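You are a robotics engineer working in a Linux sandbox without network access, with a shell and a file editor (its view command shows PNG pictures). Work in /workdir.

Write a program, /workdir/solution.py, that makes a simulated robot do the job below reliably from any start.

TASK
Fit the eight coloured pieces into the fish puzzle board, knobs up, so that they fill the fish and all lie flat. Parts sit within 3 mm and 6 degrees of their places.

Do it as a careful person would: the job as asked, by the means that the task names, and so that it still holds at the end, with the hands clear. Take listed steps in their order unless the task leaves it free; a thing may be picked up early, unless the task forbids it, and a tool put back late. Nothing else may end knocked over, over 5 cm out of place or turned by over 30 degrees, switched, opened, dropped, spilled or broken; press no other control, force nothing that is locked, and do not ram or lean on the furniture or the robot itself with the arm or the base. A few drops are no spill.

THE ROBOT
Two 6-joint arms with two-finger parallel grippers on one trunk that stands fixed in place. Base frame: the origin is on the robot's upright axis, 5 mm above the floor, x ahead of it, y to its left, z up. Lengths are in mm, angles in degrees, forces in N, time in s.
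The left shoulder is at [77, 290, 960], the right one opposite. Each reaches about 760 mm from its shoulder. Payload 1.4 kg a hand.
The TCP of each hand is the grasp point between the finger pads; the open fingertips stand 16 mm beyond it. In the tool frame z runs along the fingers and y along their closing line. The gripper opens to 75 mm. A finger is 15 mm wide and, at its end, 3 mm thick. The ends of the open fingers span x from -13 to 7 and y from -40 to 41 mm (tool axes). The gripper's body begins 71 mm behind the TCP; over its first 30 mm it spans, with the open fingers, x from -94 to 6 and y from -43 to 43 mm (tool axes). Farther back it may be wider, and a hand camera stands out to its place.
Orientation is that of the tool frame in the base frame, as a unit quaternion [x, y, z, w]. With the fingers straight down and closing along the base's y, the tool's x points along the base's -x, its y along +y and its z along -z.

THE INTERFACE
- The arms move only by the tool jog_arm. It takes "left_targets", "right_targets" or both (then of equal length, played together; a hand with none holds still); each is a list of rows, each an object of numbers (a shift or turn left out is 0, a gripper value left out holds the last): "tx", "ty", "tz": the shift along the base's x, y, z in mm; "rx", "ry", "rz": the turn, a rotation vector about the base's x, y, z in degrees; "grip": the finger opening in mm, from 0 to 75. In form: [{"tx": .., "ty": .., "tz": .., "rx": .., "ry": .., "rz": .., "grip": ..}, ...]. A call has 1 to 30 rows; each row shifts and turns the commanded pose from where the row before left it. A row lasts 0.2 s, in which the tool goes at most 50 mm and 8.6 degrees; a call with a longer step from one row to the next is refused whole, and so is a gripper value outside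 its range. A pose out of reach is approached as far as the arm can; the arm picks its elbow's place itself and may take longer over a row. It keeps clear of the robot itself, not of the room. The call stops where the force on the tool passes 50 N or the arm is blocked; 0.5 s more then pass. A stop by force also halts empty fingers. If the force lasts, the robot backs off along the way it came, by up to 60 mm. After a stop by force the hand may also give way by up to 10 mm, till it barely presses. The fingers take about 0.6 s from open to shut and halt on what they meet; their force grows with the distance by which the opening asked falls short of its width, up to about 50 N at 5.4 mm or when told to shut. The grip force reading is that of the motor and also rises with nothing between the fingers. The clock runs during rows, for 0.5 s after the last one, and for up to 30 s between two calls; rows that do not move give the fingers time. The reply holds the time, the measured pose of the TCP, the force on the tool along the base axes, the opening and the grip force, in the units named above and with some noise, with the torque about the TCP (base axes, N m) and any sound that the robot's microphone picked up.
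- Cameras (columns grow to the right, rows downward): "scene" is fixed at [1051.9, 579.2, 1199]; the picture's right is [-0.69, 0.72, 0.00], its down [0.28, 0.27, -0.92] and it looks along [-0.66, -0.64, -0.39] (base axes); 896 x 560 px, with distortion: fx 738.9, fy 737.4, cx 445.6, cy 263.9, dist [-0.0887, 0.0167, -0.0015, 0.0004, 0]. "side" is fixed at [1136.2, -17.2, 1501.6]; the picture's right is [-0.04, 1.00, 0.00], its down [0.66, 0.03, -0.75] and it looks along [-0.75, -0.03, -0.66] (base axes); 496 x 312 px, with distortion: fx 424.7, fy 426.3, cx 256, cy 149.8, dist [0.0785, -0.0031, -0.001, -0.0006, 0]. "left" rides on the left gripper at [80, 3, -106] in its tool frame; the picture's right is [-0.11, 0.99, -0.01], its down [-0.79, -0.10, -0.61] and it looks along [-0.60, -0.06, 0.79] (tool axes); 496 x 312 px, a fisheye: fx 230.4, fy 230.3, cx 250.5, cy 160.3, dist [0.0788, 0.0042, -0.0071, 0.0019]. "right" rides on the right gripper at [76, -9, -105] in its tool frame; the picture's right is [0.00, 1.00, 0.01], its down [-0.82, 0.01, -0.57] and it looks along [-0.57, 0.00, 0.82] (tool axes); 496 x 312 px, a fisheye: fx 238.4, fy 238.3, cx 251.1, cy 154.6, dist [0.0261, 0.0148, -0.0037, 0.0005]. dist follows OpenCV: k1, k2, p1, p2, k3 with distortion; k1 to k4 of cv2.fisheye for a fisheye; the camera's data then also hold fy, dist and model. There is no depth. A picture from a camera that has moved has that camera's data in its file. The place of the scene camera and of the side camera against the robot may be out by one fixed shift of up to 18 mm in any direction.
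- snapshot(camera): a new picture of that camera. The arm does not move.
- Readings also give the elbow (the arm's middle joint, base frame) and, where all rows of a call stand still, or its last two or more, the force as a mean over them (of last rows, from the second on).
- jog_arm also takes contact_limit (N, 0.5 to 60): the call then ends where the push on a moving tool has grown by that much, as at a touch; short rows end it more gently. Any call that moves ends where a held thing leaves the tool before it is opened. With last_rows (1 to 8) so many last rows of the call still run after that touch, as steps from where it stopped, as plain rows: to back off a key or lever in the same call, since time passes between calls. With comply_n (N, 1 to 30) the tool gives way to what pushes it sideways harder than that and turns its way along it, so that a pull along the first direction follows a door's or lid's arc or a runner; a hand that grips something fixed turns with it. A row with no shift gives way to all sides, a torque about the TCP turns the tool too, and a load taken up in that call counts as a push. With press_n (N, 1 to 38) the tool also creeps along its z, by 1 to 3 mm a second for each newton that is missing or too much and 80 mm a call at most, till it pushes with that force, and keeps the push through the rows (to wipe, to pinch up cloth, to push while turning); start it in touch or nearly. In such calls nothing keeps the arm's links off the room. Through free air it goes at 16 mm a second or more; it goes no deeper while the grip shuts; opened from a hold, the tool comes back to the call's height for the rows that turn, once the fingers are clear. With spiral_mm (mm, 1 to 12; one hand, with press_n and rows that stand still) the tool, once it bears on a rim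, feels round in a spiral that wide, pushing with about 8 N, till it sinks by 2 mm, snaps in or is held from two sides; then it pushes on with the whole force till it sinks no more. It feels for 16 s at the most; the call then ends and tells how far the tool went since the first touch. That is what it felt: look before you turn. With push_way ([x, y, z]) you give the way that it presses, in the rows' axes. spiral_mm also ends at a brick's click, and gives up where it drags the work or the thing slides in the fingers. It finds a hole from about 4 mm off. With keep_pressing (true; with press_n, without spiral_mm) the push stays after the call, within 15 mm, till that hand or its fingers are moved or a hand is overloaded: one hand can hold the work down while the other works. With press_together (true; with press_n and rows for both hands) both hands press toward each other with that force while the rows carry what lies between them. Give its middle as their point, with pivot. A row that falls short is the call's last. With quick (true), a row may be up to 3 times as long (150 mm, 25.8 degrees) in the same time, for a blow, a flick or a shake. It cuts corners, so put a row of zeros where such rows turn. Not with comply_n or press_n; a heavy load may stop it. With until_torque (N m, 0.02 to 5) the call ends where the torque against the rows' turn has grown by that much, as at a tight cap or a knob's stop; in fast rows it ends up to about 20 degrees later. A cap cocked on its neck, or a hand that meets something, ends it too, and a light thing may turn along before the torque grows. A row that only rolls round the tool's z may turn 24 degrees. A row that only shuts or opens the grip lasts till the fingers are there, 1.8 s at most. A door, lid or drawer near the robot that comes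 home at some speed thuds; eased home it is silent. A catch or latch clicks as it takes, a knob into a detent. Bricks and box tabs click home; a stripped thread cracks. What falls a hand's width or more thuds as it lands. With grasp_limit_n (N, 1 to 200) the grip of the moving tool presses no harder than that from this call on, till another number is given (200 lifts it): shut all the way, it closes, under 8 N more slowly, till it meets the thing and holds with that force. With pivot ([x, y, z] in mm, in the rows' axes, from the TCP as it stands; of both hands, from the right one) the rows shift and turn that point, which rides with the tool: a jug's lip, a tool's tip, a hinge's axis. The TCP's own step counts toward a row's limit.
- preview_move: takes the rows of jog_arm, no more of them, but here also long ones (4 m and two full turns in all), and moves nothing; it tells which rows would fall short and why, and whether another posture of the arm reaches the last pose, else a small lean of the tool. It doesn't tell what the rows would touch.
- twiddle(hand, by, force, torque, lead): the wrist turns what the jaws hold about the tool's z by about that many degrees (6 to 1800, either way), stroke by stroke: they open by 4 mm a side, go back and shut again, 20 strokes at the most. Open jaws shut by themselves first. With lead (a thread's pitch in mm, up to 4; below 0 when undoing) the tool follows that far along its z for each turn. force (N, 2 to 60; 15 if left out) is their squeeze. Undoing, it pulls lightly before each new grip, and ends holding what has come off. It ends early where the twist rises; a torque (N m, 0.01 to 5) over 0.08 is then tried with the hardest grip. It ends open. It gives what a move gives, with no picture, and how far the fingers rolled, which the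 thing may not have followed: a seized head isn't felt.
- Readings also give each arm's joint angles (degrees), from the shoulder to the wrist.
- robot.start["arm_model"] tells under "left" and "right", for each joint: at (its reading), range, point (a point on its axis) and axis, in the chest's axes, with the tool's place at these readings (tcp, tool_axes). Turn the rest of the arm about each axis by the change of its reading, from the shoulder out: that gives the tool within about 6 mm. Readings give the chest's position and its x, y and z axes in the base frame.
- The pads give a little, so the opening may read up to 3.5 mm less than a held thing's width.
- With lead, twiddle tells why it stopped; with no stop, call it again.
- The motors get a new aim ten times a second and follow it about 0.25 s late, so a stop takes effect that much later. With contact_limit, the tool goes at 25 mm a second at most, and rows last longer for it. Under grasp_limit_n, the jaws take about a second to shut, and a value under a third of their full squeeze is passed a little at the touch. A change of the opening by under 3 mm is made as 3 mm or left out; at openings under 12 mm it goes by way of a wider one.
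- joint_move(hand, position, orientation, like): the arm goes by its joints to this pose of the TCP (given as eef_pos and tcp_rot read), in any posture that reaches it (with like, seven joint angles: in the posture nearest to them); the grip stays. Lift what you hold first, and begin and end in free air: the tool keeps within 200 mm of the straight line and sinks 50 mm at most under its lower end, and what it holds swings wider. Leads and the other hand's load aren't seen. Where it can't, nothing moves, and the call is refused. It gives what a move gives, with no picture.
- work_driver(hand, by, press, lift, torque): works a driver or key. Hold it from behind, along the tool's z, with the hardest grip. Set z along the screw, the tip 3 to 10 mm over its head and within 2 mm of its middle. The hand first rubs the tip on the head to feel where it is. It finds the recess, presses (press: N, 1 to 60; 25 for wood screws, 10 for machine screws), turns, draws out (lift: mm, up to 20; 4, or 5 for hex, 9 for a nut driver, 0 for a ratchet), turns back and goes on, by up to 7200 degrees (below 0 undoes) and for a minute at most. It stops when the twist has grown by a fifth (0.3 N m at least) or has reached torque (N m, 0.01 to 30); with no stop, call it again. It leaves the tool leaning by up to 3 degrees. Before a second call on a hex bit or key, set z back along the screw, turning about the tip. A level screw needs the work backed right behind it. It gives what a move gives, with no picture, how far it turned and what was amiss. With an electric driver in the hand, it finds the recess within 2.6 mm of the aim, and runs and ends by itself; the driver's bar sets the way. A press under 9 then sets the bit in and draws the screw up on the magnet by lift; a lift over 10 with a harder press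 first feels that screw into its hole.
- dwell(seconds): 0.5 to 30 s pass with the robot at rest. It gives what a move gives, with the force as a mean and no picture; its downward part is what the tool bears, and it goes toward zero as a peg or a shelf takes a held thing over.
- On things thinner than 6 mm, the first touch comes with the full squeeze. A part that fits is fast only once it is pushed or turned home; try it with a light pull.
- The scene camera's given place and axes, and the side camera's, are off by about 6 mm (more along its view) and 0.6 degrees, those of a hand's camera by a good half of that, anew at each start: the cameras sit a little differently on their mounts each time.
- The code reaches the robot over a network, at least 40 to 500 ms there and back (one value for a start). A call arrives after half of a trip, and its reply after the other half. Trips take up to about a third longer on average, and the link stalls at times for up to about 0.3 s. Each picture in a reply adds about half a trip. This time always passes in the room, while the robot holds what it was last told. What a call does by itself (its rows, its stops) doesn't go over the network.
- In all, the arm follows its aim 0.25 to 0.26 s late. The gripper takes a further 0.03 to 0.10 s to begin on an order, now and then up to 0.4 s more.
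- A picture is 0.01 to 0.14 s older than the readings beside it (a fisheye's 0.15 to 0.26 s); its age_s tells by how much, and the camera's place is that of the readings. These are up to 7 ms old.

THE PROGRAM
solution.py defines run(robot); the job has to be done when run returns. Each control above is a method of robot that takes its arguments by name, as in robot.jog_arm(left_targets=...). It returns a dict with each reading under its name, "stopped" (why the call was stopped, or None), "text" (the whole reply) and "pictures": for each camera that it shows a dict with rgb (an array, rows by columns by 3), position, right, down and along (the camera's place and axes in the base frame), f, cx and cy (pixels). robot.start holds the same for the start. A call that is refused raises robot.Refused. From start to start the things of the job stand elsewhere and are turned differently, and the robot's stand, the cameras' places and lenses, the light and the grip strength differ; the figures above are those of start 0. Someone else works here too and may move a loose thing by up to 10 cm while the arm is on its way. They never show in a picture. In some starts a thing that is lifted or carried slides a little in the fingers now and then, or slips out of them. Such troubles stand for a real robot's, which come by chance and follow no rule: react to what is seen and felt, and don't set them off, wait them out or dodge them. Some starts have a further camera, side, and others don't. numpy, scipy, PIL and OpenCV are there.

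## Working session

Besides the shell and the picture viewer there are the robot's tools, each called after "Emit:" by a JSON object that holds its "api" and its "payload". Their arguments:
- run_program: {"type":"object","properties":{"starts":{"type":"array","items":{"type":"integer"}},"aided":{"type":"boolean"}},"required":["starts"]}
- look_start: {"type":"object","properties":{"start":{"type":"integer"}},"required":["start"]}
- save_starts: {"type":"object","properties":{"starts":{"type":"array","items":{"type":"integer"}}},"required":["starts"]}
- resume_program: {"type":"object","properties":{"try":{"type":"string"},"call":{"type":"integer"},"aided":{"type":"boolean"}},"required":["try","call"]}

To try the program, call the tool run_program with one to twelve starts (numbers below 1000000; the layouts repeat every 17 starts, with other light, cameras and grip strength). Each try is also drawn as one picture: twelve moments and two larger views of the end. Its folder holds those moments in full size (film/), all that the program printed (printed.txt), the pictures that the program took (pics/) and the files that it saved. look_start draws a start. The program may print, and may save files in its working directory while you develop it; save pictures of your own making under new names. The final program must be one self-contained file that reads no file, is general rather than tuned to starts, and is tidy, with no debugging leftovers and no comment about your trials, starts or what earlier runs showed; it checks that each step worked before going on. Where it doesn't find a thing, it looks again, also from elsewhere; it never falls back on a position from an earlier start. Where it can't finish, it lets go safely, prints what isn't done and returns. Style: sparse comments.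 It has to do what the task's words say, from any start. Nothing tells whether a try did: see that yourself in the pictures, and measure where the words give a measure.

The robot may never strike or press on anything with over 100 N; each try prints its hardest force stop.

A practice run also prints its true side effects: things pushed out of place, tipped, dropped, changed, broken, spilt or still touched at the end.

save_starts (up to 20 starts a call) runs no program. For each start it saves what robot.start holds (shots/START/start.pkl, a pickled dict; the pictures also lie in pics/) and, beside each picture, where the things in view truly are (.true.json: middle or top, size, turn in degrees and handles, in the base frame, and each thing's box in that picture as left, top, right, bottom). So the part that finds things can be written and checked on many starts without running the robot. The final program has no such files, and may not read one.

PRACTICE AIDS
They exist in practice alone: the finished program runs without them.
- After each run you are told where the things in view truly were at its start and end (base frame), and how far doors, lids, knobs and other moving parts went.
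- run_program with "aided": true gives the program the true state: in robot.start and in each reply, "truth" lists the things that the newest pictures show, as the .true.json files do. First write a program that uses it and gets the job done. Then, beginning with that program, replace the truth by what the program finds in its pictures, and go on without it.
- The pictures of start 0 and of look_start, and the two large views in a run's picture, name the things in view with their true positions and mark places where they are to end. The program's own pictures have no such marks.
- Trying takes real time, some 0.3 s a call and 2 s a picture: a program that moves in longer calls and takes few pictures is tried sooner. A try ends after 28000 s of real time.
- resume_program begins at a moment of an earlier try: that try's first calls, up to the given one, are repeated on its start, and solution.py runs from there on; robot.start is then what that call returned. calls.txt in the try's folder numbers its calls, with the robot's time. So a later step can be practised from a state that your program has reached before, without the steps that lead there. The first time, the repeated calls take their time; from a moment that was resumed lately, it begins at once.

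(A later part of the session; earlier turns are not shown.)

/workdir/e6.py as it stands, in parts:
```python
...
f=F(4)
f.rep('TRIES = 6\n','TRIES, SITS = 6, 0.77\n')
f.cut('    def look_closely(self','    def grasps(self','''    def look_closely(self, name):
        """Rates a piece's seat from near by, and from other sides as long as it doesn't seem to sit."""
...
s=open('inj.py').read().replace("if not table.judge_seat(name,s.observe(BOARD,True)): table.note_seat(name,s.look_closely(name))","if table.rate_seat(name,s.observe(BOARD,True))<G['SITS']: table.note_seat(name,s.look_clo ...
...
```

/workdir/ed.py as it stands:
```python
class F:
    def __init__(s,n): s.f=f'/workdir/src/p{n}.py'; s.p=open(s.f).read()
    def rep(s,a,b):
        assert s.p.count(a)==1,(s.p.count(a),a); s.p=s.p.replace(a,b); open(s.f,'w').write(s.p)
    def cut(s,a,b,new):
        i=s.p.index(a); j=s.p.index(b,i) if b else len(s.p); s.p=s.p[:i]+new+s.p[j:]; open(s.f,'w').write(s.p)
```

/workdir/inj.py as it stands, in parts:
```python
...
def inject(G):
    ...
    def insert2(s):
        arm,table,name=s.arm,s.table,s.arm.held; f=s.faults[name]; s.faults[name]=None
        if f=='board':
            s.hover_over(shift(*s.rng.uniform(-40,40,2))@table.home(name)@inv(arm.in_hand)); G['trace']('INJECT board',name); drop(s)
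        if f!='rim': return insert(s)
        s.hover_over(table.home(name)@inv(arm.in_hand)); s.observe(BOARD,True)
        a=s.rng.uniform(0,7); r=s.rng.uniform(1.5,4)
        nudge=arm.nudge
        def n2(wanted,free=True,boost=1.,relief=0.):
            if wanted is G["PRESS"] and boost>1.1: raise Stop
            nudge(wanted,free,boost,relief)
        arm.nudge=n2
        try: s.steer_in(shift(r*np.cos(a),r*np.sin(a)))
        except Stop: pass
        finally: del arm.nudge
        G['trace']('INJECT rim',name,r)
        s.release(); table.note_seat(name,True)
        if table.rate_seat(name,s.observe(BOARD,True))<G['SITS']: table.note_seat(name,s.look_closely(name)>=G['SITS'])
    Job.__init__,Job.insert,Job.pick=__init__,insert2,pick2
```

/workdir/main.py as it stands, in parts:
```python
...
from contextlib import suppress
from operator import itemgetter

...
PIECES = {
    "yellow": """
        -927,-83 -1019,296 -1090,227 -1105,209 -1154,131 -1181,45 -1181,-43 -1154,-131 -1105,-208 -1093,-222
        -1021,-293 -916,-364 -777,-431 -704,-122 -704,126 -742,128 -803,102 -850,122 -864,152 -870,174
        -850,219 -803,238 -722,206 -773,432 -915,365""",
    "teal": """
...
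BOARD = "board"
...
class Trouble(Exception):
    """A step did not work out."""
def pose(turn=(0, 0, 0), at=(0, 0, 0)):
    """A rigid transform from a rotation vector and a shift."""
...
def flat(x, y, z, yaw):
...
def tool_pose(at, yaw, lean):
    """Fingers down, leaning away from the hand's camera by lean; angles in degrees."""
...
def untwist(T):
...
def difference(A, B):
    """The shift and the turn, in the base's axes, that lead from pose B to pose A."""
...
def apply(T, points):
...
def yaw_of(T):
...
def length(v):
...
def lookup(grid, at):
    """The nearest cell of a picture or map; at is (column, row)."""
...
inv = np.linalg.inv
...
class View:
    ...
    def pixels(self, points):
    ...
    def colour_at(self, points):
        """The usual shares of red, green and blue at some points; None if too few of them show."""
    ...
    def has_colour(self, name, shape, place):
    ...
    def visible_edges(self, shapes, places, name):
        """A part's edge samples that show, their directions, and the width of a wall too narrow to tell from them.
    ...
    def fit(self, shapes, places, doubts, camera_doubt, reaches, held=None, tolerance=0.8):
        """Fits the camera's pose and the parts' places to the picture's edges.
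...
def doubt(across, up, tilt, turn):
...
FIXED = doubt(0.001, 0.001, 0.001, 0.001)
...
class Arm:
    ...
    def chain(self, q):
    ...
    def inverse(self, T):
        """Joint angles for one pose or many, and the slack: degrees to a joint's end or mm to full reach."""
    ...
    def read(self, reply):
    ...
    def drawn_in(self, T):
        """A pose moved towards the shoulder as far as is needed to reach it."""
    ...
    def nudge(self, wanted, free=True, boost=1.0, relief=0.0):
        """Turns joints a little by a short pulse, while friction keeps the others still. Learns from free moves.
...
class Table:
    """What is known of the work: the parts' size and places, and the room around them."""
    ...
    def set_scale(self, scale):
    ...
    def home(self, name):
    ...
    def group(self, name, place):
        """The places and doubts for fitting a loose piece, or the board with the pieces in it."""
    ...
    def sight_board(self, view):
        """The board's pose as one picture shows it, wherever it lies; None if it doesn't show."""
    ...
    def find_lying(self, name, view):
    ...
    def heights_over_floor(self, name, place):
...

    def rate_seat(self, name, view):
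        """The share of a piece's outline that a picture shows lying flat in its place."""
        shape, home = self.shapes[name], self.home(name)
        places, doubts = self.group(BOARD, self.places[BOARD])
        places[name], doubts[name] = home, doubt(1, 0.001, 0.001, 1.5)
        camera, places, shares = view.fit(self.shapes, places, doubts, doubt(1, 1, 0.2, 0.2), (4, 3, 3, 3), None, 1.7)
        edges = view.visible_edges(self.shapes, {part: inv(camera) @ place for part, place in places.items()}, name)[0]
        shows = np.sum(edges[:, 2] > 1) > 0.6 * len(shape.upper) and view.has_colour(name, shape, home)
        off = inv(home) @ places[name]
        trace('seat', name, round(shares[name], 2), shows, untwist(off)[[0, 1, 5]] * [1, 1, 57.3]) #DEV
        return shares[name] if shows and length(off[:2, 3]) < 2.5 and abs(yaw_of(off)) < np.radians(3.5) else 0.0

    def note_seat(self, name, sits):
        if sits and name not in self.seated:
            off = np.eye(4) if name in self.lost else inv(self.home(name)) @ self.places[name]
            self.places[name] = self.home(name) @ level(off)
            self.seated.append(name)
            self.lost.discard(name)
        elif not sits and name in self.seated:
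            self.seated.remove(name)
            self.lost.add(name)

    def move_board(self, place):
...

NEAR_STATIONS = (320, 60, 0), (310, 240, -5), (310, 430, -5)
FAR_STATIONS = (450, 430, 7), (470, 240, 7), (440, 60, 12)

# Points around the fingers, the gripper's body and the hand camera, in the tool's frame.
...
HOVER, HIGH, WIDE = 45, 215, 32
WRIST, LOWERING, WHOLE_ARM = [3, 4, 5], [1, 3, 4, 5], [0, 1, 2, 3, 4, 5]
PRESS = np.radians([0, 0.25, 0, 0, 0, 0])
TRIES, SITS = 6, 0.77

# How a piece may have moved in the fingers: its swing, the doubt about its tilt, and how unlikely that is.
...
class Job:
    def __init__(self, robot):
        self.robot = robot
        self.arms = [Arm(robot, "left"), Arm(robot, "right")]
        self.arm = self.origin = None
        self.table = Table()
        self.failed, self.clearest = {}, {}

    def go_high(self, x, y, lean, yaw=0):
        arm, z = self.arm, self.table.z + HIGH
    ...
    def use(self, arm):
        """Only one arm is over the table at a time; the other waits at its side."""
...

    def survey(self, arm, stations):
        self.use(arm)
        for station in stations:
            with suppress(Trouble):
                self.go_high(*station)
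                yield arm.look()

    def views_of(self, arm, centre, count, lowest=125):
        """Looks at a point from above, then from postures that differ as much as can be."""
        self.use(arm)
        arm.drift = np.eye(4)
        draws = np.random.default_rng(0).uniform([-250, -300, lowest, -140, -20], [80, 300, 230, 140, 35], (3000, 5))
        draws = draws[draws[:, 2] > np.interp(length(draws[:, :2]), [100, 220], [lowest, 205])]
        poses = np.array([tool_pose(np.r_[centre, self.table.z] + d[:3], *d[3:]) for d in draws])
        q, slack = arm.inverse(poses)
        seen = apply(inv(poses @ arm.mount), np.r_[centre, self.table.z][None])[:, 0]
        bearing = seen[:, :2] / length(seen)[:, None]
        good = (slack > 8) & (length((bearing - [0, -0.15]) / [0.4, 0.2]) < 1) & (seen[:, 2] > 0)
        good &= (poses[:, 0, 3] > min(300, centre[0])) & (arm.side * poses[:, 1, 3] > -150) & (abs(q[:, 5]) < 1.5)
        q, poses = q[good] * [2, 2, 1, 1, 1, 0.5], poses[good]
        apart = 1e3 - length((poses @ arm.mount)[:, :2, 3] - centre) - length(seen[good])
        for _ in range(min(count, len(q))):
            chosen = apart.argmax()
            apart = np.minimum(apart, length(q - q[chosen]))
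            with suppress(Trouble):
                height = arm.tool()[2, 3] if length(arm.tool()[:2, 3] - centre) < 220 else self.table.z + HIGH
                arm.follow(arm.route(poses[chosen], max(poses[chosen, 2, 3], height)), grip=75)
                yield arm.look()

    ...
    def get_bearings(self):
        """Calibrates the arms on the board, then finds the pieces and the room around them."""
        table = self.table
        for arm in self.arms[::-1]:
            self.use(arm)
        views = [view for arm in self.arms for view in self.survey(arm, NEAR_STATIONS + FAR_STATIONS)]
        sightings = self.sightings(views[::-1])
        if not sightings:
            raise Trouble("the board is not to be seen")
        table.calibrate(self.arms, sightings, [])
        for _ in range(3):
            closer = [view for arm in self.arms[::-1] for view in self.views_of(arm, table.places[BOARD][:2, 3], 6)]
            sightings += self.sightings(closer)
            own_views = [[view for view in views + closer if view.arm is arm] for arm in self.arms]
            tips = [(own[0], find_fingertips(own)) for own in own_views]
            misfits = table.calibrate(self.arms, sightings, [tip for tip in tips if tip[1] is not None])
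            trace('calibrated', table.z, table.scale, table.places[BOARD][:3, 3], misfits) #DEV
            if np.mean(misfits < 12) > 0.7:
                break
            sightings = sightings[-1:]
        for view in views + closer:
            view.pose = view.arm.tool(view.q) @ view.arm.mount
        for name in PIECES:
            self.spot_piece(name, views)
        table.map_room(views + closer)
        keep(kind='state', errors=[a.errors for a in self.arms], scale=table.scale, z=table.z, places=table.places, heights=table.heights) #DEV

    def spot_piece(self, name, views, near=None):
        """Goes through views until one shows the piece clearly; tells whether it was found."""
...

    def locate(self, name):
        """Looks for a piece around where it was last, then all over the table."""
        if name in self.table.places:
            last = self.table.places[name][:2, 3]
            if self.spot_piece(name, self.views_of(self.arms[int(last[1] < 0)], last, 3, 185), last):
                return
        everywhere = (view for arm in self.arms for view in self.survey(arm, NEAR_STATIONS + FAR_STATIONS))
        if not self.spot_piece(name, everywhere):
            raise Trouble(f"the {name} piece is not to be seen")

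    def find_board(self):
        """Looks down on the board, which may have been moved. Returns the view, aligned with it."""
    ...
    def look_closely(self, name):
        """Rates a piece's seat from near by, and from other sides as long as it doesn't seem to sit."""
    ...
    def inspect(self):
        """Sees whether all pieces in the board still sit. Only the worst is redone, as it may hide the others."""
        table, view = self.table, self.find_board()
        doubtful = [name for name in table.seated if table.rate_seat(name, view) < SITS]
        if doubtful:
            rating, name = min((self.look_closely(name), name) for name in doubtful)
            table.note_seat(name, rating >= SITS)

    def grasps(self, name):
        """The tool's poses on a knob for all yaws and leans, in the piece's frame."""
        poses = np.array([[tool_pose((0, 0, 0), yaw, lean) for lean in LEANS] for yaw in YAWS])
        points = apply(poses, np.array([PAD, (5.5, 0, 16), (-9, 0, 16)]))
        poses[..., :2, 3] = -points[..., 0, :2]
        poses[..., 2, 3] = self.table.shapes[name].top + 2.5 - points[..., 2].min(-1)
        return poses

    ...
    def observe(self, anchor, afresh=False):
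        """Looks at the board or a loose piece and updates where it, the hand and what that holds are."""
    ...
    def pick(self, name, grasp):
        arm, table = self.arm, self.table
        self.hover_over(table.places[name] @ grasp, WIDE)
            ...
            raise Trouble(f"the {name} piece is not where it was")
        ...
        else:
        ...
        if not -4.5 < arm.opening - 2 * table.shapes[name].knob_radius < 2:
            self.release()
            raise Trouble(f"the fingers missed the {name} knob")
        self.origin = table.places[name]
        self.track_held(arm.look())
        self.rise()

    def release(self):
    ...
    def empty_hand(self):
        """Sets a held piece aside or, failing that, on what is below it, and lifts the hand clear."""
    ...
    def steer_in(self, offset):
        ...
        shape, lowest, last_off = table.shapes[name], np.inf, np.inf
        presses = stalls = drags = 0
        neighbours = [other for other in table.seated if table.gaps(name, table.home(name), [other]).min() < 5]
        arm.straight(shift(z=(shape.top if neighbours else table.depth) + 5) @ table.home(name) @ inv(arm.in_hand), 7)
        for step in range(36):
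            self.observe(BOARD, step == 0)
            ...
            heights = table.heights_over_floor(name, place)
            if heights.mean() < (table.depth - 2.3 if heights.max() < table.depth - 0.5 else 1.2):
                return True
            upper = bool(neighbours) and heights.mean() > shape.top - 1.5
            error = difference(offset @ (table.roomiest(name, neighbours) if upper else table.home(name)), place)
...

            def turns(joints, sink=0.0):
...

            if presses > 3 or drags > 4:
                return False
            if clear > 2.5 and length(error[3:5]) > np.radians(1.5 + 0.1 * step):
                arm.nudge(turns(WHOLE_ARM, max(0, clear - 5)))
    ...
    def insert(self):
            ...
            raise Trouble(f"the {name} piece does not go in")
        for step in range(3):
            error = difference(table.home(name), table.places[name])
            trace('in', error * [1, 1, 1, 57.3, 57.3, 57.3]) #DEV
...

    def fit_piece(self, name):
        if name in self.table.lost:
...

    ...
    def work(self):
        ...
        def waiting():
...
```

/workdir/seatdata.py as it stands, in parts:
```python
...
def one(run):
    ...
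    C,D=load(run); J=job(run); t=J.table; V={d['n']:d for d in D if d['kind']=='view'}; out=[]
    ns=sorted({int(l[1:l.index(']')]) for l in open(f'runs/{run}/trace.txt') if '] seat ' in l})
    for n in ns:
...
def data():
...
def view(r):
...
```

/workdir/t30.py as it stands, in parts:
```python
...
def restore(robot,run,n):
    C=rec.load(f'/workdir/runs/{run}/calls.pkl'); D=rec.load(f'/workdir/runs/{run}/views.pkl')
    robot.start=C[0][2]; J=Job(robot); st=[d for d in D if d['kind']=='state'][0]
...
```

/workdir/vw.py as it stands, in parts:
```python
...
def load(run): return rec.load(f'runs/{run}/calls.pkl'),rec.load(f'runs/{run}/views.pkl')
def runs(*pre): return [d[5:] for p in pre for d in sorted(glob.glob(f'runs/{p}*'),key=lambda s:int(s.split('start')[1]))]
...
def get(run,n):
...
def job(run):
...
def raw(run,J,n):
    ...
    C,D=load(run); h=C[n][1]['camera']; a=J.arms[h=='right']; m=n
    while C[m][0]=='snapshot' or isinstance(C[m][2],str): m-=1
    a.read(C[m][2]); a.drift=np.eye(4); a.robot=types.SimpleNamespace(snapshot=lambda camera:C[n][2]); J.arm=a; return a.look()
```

View /workdir/my/c.png

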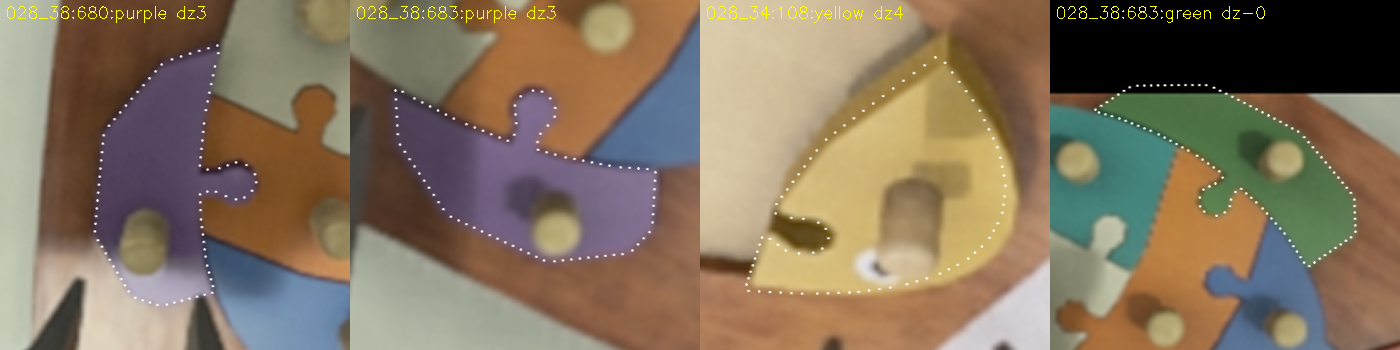

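```bash
cd /workdir && cat > t41.py <<'E'
from seatdata import *
np.set_printoptions(suppress=True,precision=2,linewidth=200)
def one(run):
    D=rec.load(f'runs/{run}/views.pkl'); V=[d for d in D if d['kind']=='view']; t=Table(); t.set_scale(V[0]['scale']); out=[]
    L=open(f'runs/{run}/trace.txt').read().splitlines(); ins=[int(l[1:l.index(']')]) for l in L if '] in [' in l]
    seq=[]
    for d in V:
        if d['held'] and BOARD in d['places']:
            t.places=d['places']; h=t.heights_over_floor(d['held'],d['places'][d['held']])
            seq.append((d['n'],d['held'],h.min(),h.mean(),h.max(),t.depth))
        else:
            k=[i for i,s in enumerate(seq) if s[0] in ins]
            if k: out.append((run,seq[k[0]:]))
            seq=[]
    return out
with Pool(2) as p: R=sum(p.map(one,runs('020','025','027','028')),[])
A=np.array([r[1][0][2:] for r in R]); Z=np.array([r[1][-1][2:] for r in R]); M=np.array([min(s[4] for s in r[1]) for r in R])
P=[0,5,25,50,75,90,95,98,100]
print(len(R))
for k,X in ('exit',A),('last',Z):
    for i,n in enumerate(('min','mean','max')): print(k,n,np.percentile(X[:,i],P))
    print(k,'spread',np.percentile(X[:,2]-X[:,0],P))
for i in np.argsort(-Z[:,2])[:14]: print(R[i][0],R[i][1][0][:2],[np.round(s[2:5],1).tolist() for s in R[i][1]],round(A[i,3],1))
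E
python t41.py
```

```text
195
exit min [-1.21 -0.08  0.5   1.2   1.87  2.54  2.77  2.92  3.29]
exit mean [0.09 0.61 1.17 1.81 2.53 2.99 3.2  3.35 3.54]
exit max [0.27 1.   1.77 2.53 3.22 3.6  3.84 4.21 4.81]
exit spread [0.17 0.39 0.71 1.08 1.62 2.25 2.63 2.9  3.89]
last min [-1.22  0.01  0.64  1.29  2.    2.7   2.92  3.28  4.51]
last mean [0.08 0.64 1.28 1.85 2.63 3.13 3.41 3.59 5.27]
last max [0.7  1.03 1.8  2.51 3.2  3.74 4.07 4.44 5.96]
last spread [0.08 0.28 0.66 1.02 1.59 2.18 2.59 2.89 3.36]
025_start5 (687, 'purple') [[2.0, 2.4, 2.7], [2.7, 3.5, 4.4], [4.9, 5.4, 5.9], [4.5, 5.3, 6.0]] 5.4
028_start41 (449, 'blue') [[1.7, 2.7, 3.5], [1.7, 3.1, 4.2], [1.9, 3.4, 4.7], [1.9, 3.5, 4.9]] 5.6
028_start38 (676, 'purple') [[2.0, 3.3, 4.8]] 5.7
020_start5 (267, 'orange') [[-0.4, 0.6, 1.5], [-0.2, 0.6, 1.3], [3.4, 3.9, 4.3], [2.8, 3.7, 4.5]] 5.4
028_start37 (156, 'teal') [[1.9, 2.3, 2.6], [3.9, 4.2, 4.6], [4.0, 4.2, 4.4], [3.7, 4.1, 4.4]] 5.6
020_start2 (389, 'green') [[1.9, 3.2, 4.3], [2.0, 3.2, 4.3]] 5.9
025_start14 (341, 'red') [[2.9, 3.5, 4.1]] 5.8
028_start41 (606, 'green') [[2.6, 3.2, 3.8], [2.6, 3.2, 3.8], [2.9, 3.4, 4.1]] 5.6
028_start37 (322, 'orange') [[0.3, 2.2, 4.2], [0.6, 2.3, 4.1], [0.7, 2.4, 4.1]] 5.6
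020_start6 (682, 'green') [[2.3, 3.2, 4.2], [2.3, 3.1, 4.1]] 5.7
027_start9 (177, 'teal') [[2.4, 2.8, 3.3], [2.4, 2.9, 3.3], [3.5, 3.8, 4.1], [3.2, 3.6, 4.1]] 5.2
025_start14 (504, 'teal') [[1.9, 3.2, 4.2], [1.9, 3.1, 4.0]] 5.8
028_start38 (313, 'teal') [[1.2, 3.0, 4.3], [1.2, 2.8, 4.0]] 5.7
020_start9 (474, 'green') [[1.8, 2.9, 3.9]] 5.3
```

```bash
cd /workdir && cat > t42.py <<'E'
from seatdata import *
np.set_printoptions(suppress=True,precision=2,linewidth=200)
def feats(r):
    global T
    if 'T' not in globals() or T.scale!=r[6]: T=Table(); T.set_scale(r[6])
    t=T; v=view(r); out=[]
    for name,(off,dz,ti) in r[5].items():
        if off>6: continue
        t.places=dict(r[4]['places']); t.seated=[k for k in t.places if k!=BOARD]; home=t.home(name); s=t.shapes[name]
        if t.rate_seat(name,v)<.77: continue
        places,doubts=t.group(BOARD,t.places[BOARD]); places[name],doubts[name]=home,doubt(1,.001,.001,1.5)
        cam,P,sh=v.fit(t.shapes,places,doubts,doubt(1,1,.2,.2),(4,3,3,3),tolerance=1.7)
        o=inv(home)@P[name]; eye=(inv(home)@cam)[:3,3]
        places=dict(P); doubts[name]=doubt(3,3,5,3)
        cam,P2,sh2=v.fit(t.shapes,places,doubts,doubt(1,1,.2,.2),(3,3,2,2))
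        h=t.heights_over_floor(name,P2[name])
        out.append((r[0],r[1],name,dz,apply(o,s.upper[::4])[:,:2]-s.upper[::4,:2],eye[:2]/(eye[2]-s.top),h.min(),h.mean(),h.max(),sh2[name],length(eye)))
    return out
if __name__=='__main__':
    if not os.path.exists('my/pair.pkl'):
        with Pool(2) as p: pickle.dump(sum(p.map(feats,data(),20),[]),open('my/pair.pkl','wb'))
    F=pickle.load(open('my/pair.pkl','rb')); Q=[0,5,50,75,90,95,99,100]
    pos=[f for f in F if f[3]<1.2]; print(len(pos))
    print('free mean',np.percentile([f[7] for f in pos],Q),'max',np.percentile([f[8] for f in pos],Q))
    for f in F:
        if f[3]>1.2: print(f[:4],f[5:])
    R=[]
    for i,a in enumerate(F):
        for b in F[i+1:i+60]:
            if a[0]==b[0] and a[2]==b[2] and 0<b[1]-a[1]<20: R.append((a[0],a[1],b[1],a[2],a[3],length(a[5]-b[5]),length(a[4]-b[4]).max(),(-(a[4]-b[4])@(a[5]-b[5])).max()/length(a[5]-b[5])**2))
    X=np.array([r[4:] for r in R])
    for lo,hi in (0,.3),(.3,.5),(.5,.8),(.8,9):
        m=(X[:,0]<1.2)&(X[:,1]>lo)&(X[:,1]<=hi); print(lo,hi,m.sum(),np.percentile(X[m,2],Q),np.percentile(X[m,3],Q))
    print([r for r in R if r[4]>1.2])
E
time python t42.py
```

```text
1699
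free mean [-3.82 -0.97  0.43  1.58  2.89  4.04  5.94  8.07] max [-2.06 -0.28  1.24  2.74  4.38  5.62  8.62 11.6 ]
('028_start34', 108, 'yellow', np.float64(3.940021940309391)) (array([ 0.57, -0.89]), np.float64(-0.021521841952678145), np.float64(3.3054494351732737), np.float64(6.071016891192881), np.float64(0.9411231933255289), np.float64(183.15984309419096))
('028_start38', 680, 'purple', np.float64(2.95915273978137)) (array([-0.44, -0.02]), np.float64(-1.07914796124659), np.float64(0.9228286482423003), np.float64(2.7907881104026475), np.float64(0.9415532657891744), np.float64(199.85674246506693))
('028_start38', 683, 'purple', np.float64(2.95915273978137)) (array([-0.1 ,  0.33]), np.float64(-1.1132014994794712), np.float64(2.2949340134820093), np.float64(6.063896925681565), np.float64(0.9741212338043703), np.float64(271.4579427565522))
0 0.3 285 [0.04 0.14 0.57 0.92 1.31 1.58 2.2  2.42] [-17.39  -3.21   1.06   2.37   4.26   6.02  14.29  27.8 ]
0.3 0.5 358 [0.04 0.21 0.63 0.94 1.32 1.55 2.22 3.08] [-6.68 -1.11  0.57  1.28  2.26  2.86  3.76  5.99]
0.5 0.8 463 [0.04 0.23 0.77 1.16 1.64 1.86 2.8  3.53] [-3.13 -0.64  0.33  0.96  1.59  1.97  2.53  3.82]
0.8 9 443 [0.06 0.22 0.65 1.05 1.49 1.67 2.04 2.26] [-1.41 -0.55  0.19  0.57  0.94  1.2   1.82  2.24]
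[('028_start38', 680, 683, 'purple', np.float64(2.95915273978137), np.float64(0.4922738822613499), np.float64(2.983202811426724), np.float64(5.6989605740759055))]
real	2m37.079s
user	5m2.577s
sys	0m0.644s
```

```bash
cd /workdir && cat > t43.py <<'E'
from vw import *
import sys
run='028_start38'; C,D=load(run); J=job(run); t=J.table; ims=[]
P=flat(217.55,-426.15,746.37,np.radians(-85)); s=t.shapes['yellow']
for n in list(range(60))+list(range(116,140)):
    if C[n][0]=='snapshot' and C[n][1]['camera']=='right':
        v=raw(run,J,n); uv=v.pixels(apply(P,s.upper)); vis=np.mean(lookup(v.blind,uv)==0)
        if vis>.2:
            sh,p=t.find_lying('yellow',v); _,pl,s2=v.fit(t.shapes,{'yellow':P},{'yellow':doubt(5,.5,.3,10)},FIXED,(5,4,3,2,2))
            print(n,round(vis,2),round(sh,2),None if p is None else p[:2,3].round(),round(s2['yellow'],2),v.has_colour('yellow',s,pl['yellow']),cv2.cvtColor(v.colour_at(apply(P,s.face))[None,None],cv2.COLOR_RGB2HSV),v.pose[:3,3].round())
            im=v.rgb.copy(); cv2.putText(im,str(n),(5,18),0,.55,(255,0,0),1); ims.append(im)
while len(ims)%3: ims.append(ims[0]*0)
cv2.imwrite('my/c.png',np.vstack([np.hstack(ims[i:i+3]) for i in range(0,min(6,len(ims)),3)])[...,::-1])
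E
python t43.py
```

```text
24 0.44 0.3 [ 423. -625.] 0.92 True [[[48.95  0.59  0.43]]] [ 239. -433. 1078.]
33 0.92 0.73 [ 220. -423.] 0.74 True [[[47.79  0.64  0.45]]] [ 358. -151. 1025.]
38 0.51 0.0 None 0.51 True [[[47.55  0.59  0.44]]] [ 393. -229. 1049.]Traceback (most recent call last):
  File "/workdir/t43.py", line 10, in <module>
    print(n,round(vis,2),round(sh,2),None if p is None else p[:2,3].round(),round(s2['yellow'],2),v.has_colour('yellow',s,pl['yellow']),cv2.cvtColor(v.colour_at(apply(P,s.face))[None,None],cv2.COLOR_RGB2HSV),v.pose[:3,3].round())
                                                                                                                                                     ~~~~~~~~~~~~~~~~~~~~~~~~~~~~^^^^^^^^^^^
TypeError: 'NoneType' object is not subscriptable
```

```bash
cd /workdir && cat > t44.py <<'E'
from vw import *
import json,glob
P=[]
for d in glob.glob('shots/*'):
    S={}
    for f in glob.glob(d+'/pics/*.true.json'):
        j=json.load(open(f)); j=j if isinstance(j,list) else j.get('things',j)
        for x in j:
            if 'puzzle piece' in x['name']: S[x['name']]=x.get('centre',x.get('middle'))
    P+=[[int(d[6:])%17,*v[:2]] for v in S.values()]
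P=np.array(P)
for k in range(17): m=P[:,0]==k; print(k,P[m,1:].min(0),P[m,1:].max(0))
run='028_start38'; J=job(run); t=J.table; v=raw(run,J,24); a=J.arm
print(np.degrees(a.limits))
def cover(st):
    x,y,lean,yaw=(*st,0)[:4]; T=tool_pose((x,a.side*y,t.z+HIGH),a.side*yaw,lean); q,sl=a.inverse(T); v.pose=a.drawn_in(T)@a.mount
    G=np.dstack(np.meshgrid(np.arange(150,760,30),-np.arange(-60,700,30))); ring=35*np.c_[np.cos(np.arange(12)*.5236),np.sin(np.arange(12)*.5236)]
    pts=np.concatenate([G[:,:,None]+ring,np.full((*G.shape[:2],12,1),t.z+10)],-1)
    below = v.pose[:2, 3] + v.pose[:2, 2] * (v.pose[2, 3] - t.z) * 0.8
    ok=((lookup(v.blind,v.pixels(pts))==0).mean(-1)>.8)&(np.abs(G-below).max(-1)<220)
    print(st,np.degrees(q).round(),sl.round()); return ok.astype(int)
import sys
for S in eval(sys.argv[1]):
    c=sum(cover(s) for s in S)
    for i,row in enumerate(c.T): print(150+30*i,''.join(map(str,row)))
E
python t44.py "[NEAR_STATIONS+FAR_STATIONS]"
```

```text
0 [ 366. -398.] [595. 373.]
1 [ 339. -488.] [604. 275.]
2 [ 227. -361.] [452. 402.]
3 [ 371. -462.] [606. 226.]
4 [ 224. -449.] [508. 311.]
5 [ 379. -409.] [569. 397.]
6 [ 240. -345.] [472. 383.]
7 [ 352. -518.] [586. 231.]
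8 [ 330. -457.] [502. 305.]
9 [ 392. -444.] [620. 340.]
10 [ 368. -429.] [578. 397.]
11 [ 368. -409.] [590. 432.]
12 [ 355. -463.] [556. 276.]
13 [ 269. -450.] [483. 302.]
14 [ 285. -399.] [439. 366.]
15 [ 351. -493.] [655. 301.]
16 [ 387. -434.] [646. 258.]
[[-148.  173.]
 [ -88.  118.]
 [   2.  175.]
 [ -88.   88.]
 [   2.  178.]
 [-118.  118.]]
(320, 60, 0) [39. 26. 77. 78. 89. 38.] 10.0
(310, 240, -5) [11. 11. 98. 77. 88. 10.] 11.0
(310, 430, -5) [-23.  16.  93.  78.  91. -24.] 10.0
(450, 430, 7) [-17.  36.  61.  78.  87. -18.] 10.0
(470, 240, 7) [ 8. 37. 59. 78. 90.  7.] 10.0
(440, 60, 12) [32. 42. 51. 78. 96. 30.] 10.0
150 00000000000000000000000000
180 00000000100000000000000000
210 00111000111000000000000000
240 00111111111111000000000000
270 11111111222221111110000000
300 11222222222222222111111000
330 11222222333222222111111000
360 11222222333222222111111000
390 11322211344212022110011000
420 20333211144211012100001000
450 11443211333211122220000000
480 11433322444322233221111000
510 11333322344322333221111000
540 11333332344332333221111000
570 11333332344332333221111000
600 01333332244221233220001000
630 00222110122100012110000000
660 00221110121100111110000000
690 00211110111110111110000000
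720 00111110111110111110000000
750 00000000111110111110000000
```

```bash
cd /workdir && python t44.py "[((300,60,-2),(270,240,-10),(265,440,-8))+((440,450,7),(450,240,5),(440,60,12))]"
```

```text
0 [ 366. -398.] [595. 373.]
1 [ 339. -488.] [604. 275.]
2 [ 227. -361.] [452. 402.]
3 [ 371. -462.] [606. 226.]
4 [ 224. -449.] [508. 311.]
5 [ 379. -409.] [569. 397.]
6 [ 240. -345.] [472. 383.]
7 [ 352. -518.] [586. 231.]
8 [ 330. -457.] [502. 305.]
9 [ 392. -444.] [620. 340.]
10 [ 368. -429.] [578. 397.]
11 [ 368. -409.] [590. 432.]
12 [ 355. -463.] [556. 276.]
13 [ 269. -450.] [483. 302.]
14 [ 285. -399.] [439. 366.]
15 [ 351. -493.] [655. 301.]
16 [ 387. -434.] [646. 258.]
[[-148.  173.]
 [ -88.  118.]
 [   2.  175.]
 [ -88.   88.]
 [   2.  178.]
 [-118.  118.]]
(300, 60, -2) [40. 24. 81. 79. 88. 39.] 9.0
(270, 240, -10) [ 12.   7. 105.  80.  87.  11.] 8.0
(265, 440, -8) [-27.  10. 101.  79.  93. -28.] 9.0
(440, 450, 7) [-20.  35.  62.  77.  87. -21.] 11.0
(450, 240, 5) [ 8. 34. 65. 78. 90.  7.] 10.0
(440, 60, 12) [32. 42. 51. 78. 96. 30.] 10.0
150 00111000011000000000000000
180 00111111011111000000000000
210 00111111122211111100000000
240 11111111122222222111111000
270 11222221122222222111111000
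300 11222222233222222111111000
330 11222211233211122111011000
360 11322111143200012110001000
390 00332111144210011110000000
420 10322211233211121110000000
450 11333211233322223221111100
480 11333322344322233221111100
510 11333332344332233221111100
540 11333332344332333221111100
570 11333332233222122111101100
600 01222111133200012110000100
630 00221110123100011110000000
660 00211110121110011111000000
690 00111110111110011111000000
720 00111110111110011111000000
750 00000001111110000000000000
```

```bash
cd /workdir
cat > e7.py <<'E'
from ed import F
f=F(3)
f.cut('    def rate_seat(self','    def note_seat','''    def sight_seat(self, name, view, board):
        """Fits a piece flat into its place: the share of its outline found, that outline, and the view's slant."""
        shape, home = self.shapes[name], board @ self.shapes[name].home
        places, doubts = self.group(BOARD, board)
        places[name], doubts[name] = home, doubt(1, 0.001, 0.001, 1.5)
        camera, places, shares = view.fit(self.shapes, places, doubts, doubt(1, 1, 0.2, 0.2), (4, 3, 3, 3), None, 1.7)
        edges = view.visible_edges(self.shapes, {part: inv(camera) @ place for part, place in places.items()}, name)[0]
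        off, eye = inv(home) @ places[name], (inv(home) @ camera)[:3, 3]
        there = np.sum(edges[:, 2] > 1) > 0.6 * len(shape.upper) and view.has_colour(name, shape, home)
        trace('seat', name, round(shares[name], 2), there, untwist(off)[[0, 1, 5]] * [1, 1, 57.3], eye[:2] / eye[2]) #DEV
        there = there and length(off[:2, 3]) < 2.5 and abs(yaw_of(off)) < np.radians(3.5)
        return shares[name] * there, apply(off, shape.upper)[:, :2], eye[:2] / (eye[2] - shape.top)

    def seat_flaw(self, name, sights):
        """0 once two views agree that a piece lies flat in its place; else up to 1, the worse it seems to sit."""
        best, earlier = 0.0, []
        for view, board in sights:
            share, outline, slant = self.sight_seat(name, view, board)
            best = max(best, share)
            if share > 0.7:
                for other_outline, other_slant in earlier:
                    base = slant - other_slant
                    trace('parallax', length(base), ((other_outline - outline) @ base).max() / (base @ base)) #DEV
                    if length(base) > 0.55 and ((other_outline - outline) @ base).max() < 2 * base @ base:
                        return 0.0
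                earlier.append((outline, slant))
        return 1 - 0.9 * best

''')
f=F(0); f.rep('from operator','from itertools import chain\nfrom operator')
f=F(4)
f.rep('TRIES, SITS = 6, 0.77\n','TRIES = 6\n')
f.rep('NEAR_STATIONS = (320, 60, 0), (310, 240, -5), (310, 430, -5)\nFAR_STATIONS = (450, 430, 7), (470, 240, 7), (440, 60, 12)\n',
 'STATIONS = (310, 60, 0), (280, 240, -8), (275, 440, -7), (440, 460, 7), (460, 250, 6), (440, 60, 12)\nSEARCH_POINTS = np.array([(x, y) for x in (230, 410, 590) for y in range(-500, 501, 200)])\n')
f.rep('''        self.failed, self.clearest = {}, {}
''','''        self.failed, self.clearest = {}, {}
        self.random = np.random.default_rng(0)
''')
f.rep('''    def survey(self, arm, stations):
        self.use(arm)
        for station in stations:''','''    def survey(self, arm):
        self.use(arm)
        for station in STATIONS:''')
f.rep('''        views = [view for arm in self.arms for view in self.survey(arm, NEAR_STATIONS + FAR_STATIONS)]''','''        views = [view for arm in self.arms for view in self.survey(arm)]''')
f.rep('np.random.default_rng(0).uniform([-250','self.random.uniform([-250')
f.rep('''        for name in PIECES:
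            self.spot_piece(name, views)
''','''        for name in PIECES:
            if not self.spot_piece(name, views):
                with suppress(Trouble):
                    self.locate(name)
''')
f.cut('    def locate(self','    def grasps(self','''    def arm_for(self, point):
        return self.arm if self.arm.side * point[1] > -60 else self.arms[int(point[1] < 0)]

    def locate(self, name):
        """Looks for a piece around where it was last, then all over the table."""
        last = self.table.places.get(name, self.table.places[BOARD])[:2, 3]
        if name in self.table.places and self.spot_piece(name, self.views_of(self.arm_for(last), last, 3, 185), last):
            return
        points = sorted(SEARCH_POINTS, key=lambda point: (point[1] * last[1] < 0, length(point - last)))
        if not self.spot_piece(name, (view for p in points for view in self.views_of(self.arm_for(p), p, 2, 205))):
            raise Trouble(f"the {name} piece is not to be seen")

    def board_sights(self, name, count):
        """Views of the board or of a piece's place in it, each with the board's pose. The board may have moved."""
        table = self.table
        centre = (table.places[BOARD] if name == BOARD else table.home(name))[:2, 3]
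        for view in self.views_of(self.arm_for(centre), centre, count):
            board = table.sight_board(view)
            if board is not None:
                table.move_board(board)
                yield view, board

    def seat_flaw(self, name, sights=()):
        return self.table.seat_flaw(name, chain(sights, self.board_sights(name, 6)))

    def inspect(self):
        """Sees whether all pieces in the board still sit. Only the worst is redone, as it may hide the others."""
        sights = list(self.board_sights(BOARD, 3))
        flaw, name = max([(self.seat_flaw(name, sights), name) for name in self.table.seated], default=(0, None))
        if flaw:
            self.table.note_seat(name, False)

''')
f.rep('presses = stalls = drags = 0','presses = stalls = drags = shoves = 0')
f.rep('''            if heights.mean() < (table.depth - 2.3 if heights.max() < table.depth - 0.5 else 1.2):
                return True
''','')
f.rep('''            if presses > 3 or drags > 4:
                return False
            if clear > 2.5''','''            if heights.max() < table.depth - 2.3 or heights.mean() < 1.3:
                if off < 0.9 or shoves == 3:
                    return True
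                trace('in', error * [1, 1, 1, 57.3, 57.3, 57.3]) #DEV
                lowest, shoves = np.inf, shoves + 1
                arm.nudge(turns(WRIST), False, 0.8 + 0.3 * shoves)
            elif presses > 3 or drags > 4:
                return False
            elif clear > 2.5''')
f.rep('for step in range(36)','for step in range(40)')
f.cut('''        for step in range(3):
            error = difference(table.home(name), table.places[name])''','    def fit_piece','''        self.release()
        table.note_seat(name, True)
        view = self.observe(BOARD, True)
        table.note_seat(name, not self.seat_flaw(name, [(view, table.places[BOARD])]))

''')
f.rep('''            self.find_board()
            table.note_seat(name, self.look_closely(name) >= SITS)
''','''            table.note_seat(name, not self.seat_flaw(name))
''')
s=open('inj.py').read().replace("if table.rate_seat(name,s.observe(BOARD,True))<G['SITS']: table.note_seat(name,s.look_closely(name)>=G['SITS'])","v=s.observe(BOARD,True); table.note_seat(name,not s.seat_flaw(name,[(v,table.places[BOARD])]))")
open('inj.py','w').write(s)
E
python e7.py && python build.py && python -m pyflakes main.py 2>&1 | grep -v "trace\|keep"; grep -n "chain" main.py
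```

```text
python3.13: No module named pyflakes
8:from itertools import chain
454:    def chain(self, q):
464:        return self.chain(q)[0]
467:        T, pivots, axes = self.chain(q)
472:        tool, pivots, _ = self.chain(np.zeros(6))
1037:        return self.table.seat_flaw(name, chain(sights, self.board_sights(name, 6)))
```

```bash
cd /workdir && cat > e8.py <<'E'
from ed import F
f=F(4)
f.rep('''        sights = list(self.board_sights(BOARD, 3))
''','''        sights = list(self.board_sights(BOARD, 3))
        if not sights:
            raise Trouble("the board is not to be seen")
''')
f.rep('''            if not waiting():
                self.inspect()
''','''            if not waiting():
                self.inspect()
        if len(table.seated) < len(PIECES):
            raise Trouble("too many tries have failed")
''')
f.cut('def run(robot)',None,'''def run(robot):
    job = Job(robot)
    try:
        job.work()
        print("All eight pieces lie flat in the board.")
    except (Trouble, robot.Refused) as trouble:
        missing = [f"the {name} piece" for name in PIECES if name not in job.table.seated]
        print(f"Giving up: {trouble}. Not done: {', '.join(missing) or 'the last check'}.")
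    with suppress(Trouble, robot.Refused):
        if job.arm.held:
            job.empty_hand()
    with suppress(Trouble, robot.Refused):
        job.use(None)
''')
E
python e8.py && python build.py inj && cat > t45.py <<'E'
from vw import *
J=job('028_start38'); t=J.table
for a in J.arms:
    a.settle_aim=lambda:None; a.follow=lambda poses,**k: setattr(J,'last',poses[-1]); a.look=lambda: J.last
J.go_high=lambda *a:None; J.arm=J.arms[0]
for p in SEARCH_POINTS:
    a=J.arm_for(p); print(p,a.hand,[(T[:3,3].round().tolist(),(T@a.mount)[:2,3].round().tolist()) for T in J.views_of(a,p,2,205)])
for p in (266,-168),(400,-100),(612,-105),(560,-364),(413,83):
    p=np.array(p); a=J.arm_for(p); E=np.array([(T@a.mount)[:3,3]-[*p,t.z+26] for T in J.views_of(a,p,6)]); print(p,(E[:,:2]/E[:,2:]).round(1).tolist(),length(E).round())
E
python t45.py
```

```text
[ 230 -500] right [([252.0, -518.0, 960.0], [199.0, -537.0]), ([283.0, -281.0, 957.0], [250.0, -182.0])]
[ 230 -300] right [([239.0, -250.0, 963.0], [269.0, -288.0]), ([247.0, -508.0, 964.0], [174.0, -560.0])]
[ 230 -100] right [([261.0, -82.0, 953.0], [304.0, -133.0]), ([246.0, -365.0, 953.0], [181.0, -441.0])]
[230 100] left [([276.0, 122.0, 957.0], [297.0, 169.0]), ([238.0, 354.0, 960.0], [168.0, 433.0])]
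[230 300] left [([262.0, 295.0, 956.0], [275.0, 346.0]), ([262.0, 271.0, 967.0], [258.0, 223.0])]
[230 500] left [([232.0, 463.0, 956.0], [210.0, 408.0]), ([243.0, 296.0, 973.0], [211.0, 190.0])]
[ 410 -500] right [([394.0, -516.0, 955.0], [358.0, -574.0]), ([307.0, -234.0, 976.0], [216.0, -162.0])]
[ 410 -300] right [([329.0, -333.0, 961.0], [327.0, -288.0]), ([323.0, -124.0, 970.0], [265.0, -49.0])]
[ 410 -100] right [([385.0, -107.0, 961.0], [359.0, -66.0]), ([356.0, -393.0, 973.0], [275.0, -481.0])]
[410 100] left [([378.0, 171.0, 952.0], [372.0, 245.0]), ([311.0, 312.0, 953.0], [246.0, 407.0])]
[410 300] left [([421.0, 321.0, 964.0], [421.0, 284.0]), ([354.0, 62.0, 953.0], [273.0, -3.0])]
[410 500] left [([386.0, 469.0, 957.0], [399.0, 430.0]), ([345.0, 214.0, 967.0], [272.0, 131.0])]
[ 590 -500] right [([482.0, -429.0, 953.0], [440.0, -335.0]), ([345.0, -341.0, 972.0], [245.0, -267.0])]
[ 590 -300] right [([477.0, -312.0, 953.0], [416.0, -241.0]), ([345.0, -179.0, 954.0], [223.0, -136.0])]
[ 590 -100] right [([488.0, -187.0, 954.0], [384.0, -195.0]), ([345.0, -256.0, 960.0], [221.0, -285.0])]
[590 100] left [([453.0, 127.0, 955.0], [385.0, 195.0]), ([358.0, 361.0, 968.0], [241.0, 399.0])]
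[590 300] left [([486.0, 322.0, 952.0], [391.0, 351.0]), ([357.0, 329.0, 959.0], [239.0, 318.0])]
[590 500] left [([467.0, 464.0, 971.0], [368.0, 447.0]), ([384.0, 302.0, 964.0], [272.0, 255.0])]
[ 266 -168] [[-0.1, 0.1], [-0.2, -1.0], [0.2, -0.2], [0.3, -0.6], [0.3, -0.2], [-0.2, 0.5]] [233. 374. 268. 322. 272. 327.]
[ 400 -100] [[-0.3, 0.2], [-0.5, -1.5], [-0.8, -0.4], [0.3, -0.3], [0.1, -1.2], [-0.8, 0.6]] [241. 486. 353. 306. 370. 290.]
[ 612 -105] [[-0.7, -0.9], [-1.4, -1.1], [-1.4, 0.3], [-1.1, -0.4], [-0.7, -1.1], [-1.0, 0.1]] [271. 467. 442. 425. 479. 337.]
[ 560 -364] [[-0.2, 0.4], [-1.4, 0.9], [-1.3, -0.5], [-0.7, 1.2], [-1.2, -1.1], [-0.4, -0.6]] [247. 479. 447. 453. 508. 284.]
[413  83] [[-0.5, -0.1], [-0.7, 1.6], [0.4, 0.4], [-0.4, 0.9], [0.0, 1.1], [0.0, 0.6]] [237. 501. 288. 397. 421. 266.]
```

```bash
cd /workdir && cat > e9.py <<'E'
from ed import F
f=F(4)
f.rep('def views_of(self, arm, centre, count, lowest=125):','def views_of(self, arm, centre, count, lowest=125, farthest=600):')
f.rep('(seen[:, 2] > 0)\n','(seen[:, 2] > 0)\n        good &= length(seen) < farthest\n')
f.rep('self.views_of(self.arm_for(centre), centre, count):','self.views_of(self.arm_for(centre), centre, count, 115, max(310, centre[0] - 250)):')
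f.rep('(3000, 5)','(9000, 5)')
E
python e9.py && python build.py inj && sed -i 's/J.views_of(a,p,6)/J.views_of(a,p,6,115,max(310,p[0]-250))/; s/for p in SEARCH_POINTS:/for p in SEARCH_POINTS[:0]:/; s/(413,83)/(413,83),(660,-50),(660,-400)/' t45.py && time python t45.py
```

```text
[ 266 -168] [[-0.0, 0.1], [0.4, 0.1], [0.1, -0.7], [-0.0, -0.3], [-0.1, 0.6], [0.3, -0.2]] [243. 268. 288. 285. 269. 230.]
[ 400 -100] [[0.2, -0.3], [-0.4, -0.0], [-0.1, 0.2], [-0.9, 0.2], [-1.1, -0.8], [-0.2, -0.8]] [217. 250. 231. 287. 264. 280.]
[ 612 -105] [[-1.0, 0.1], [-1.3, -0.7], [-0.5, -1.4], [-1.2, 0.3], [-0.9, -0.6], [-1.5, -0.2]] [255. 315. 308. 309. 301. 252.]
[ 560 -364] [[-0.3, 0.4], [-1.4, 0.3], [-0.5, -0.9], [-0.9, -0.3], [-0.7, 0.7], [-1.0, -1.1]] [219. 270. 289. 283. 284. 265.]
[413  83] [[-0.1, 0.2], [-0.6, 1.0], [-0.1, -0.7], [-0.9, -0.4], [-0.4, 0.4], [0.2, 1.0]] [227. 291. 263. 237. 266. 268.]
[660 -50] [[-0.9, 1.0], [-1.0, 0.7]] [321. 349.]
[ 660 -400] [[-1.1, -0.2], [-1.3, -0.0], [-0.8, 1.1], [-1.2, -0.6], [-1.2, 0.7], [-1.1, 0.1]] [285. 386. 386. 368. 347. 352.]
real	0m1.724s
user	0m1.816s
sys	0m0.090s
```

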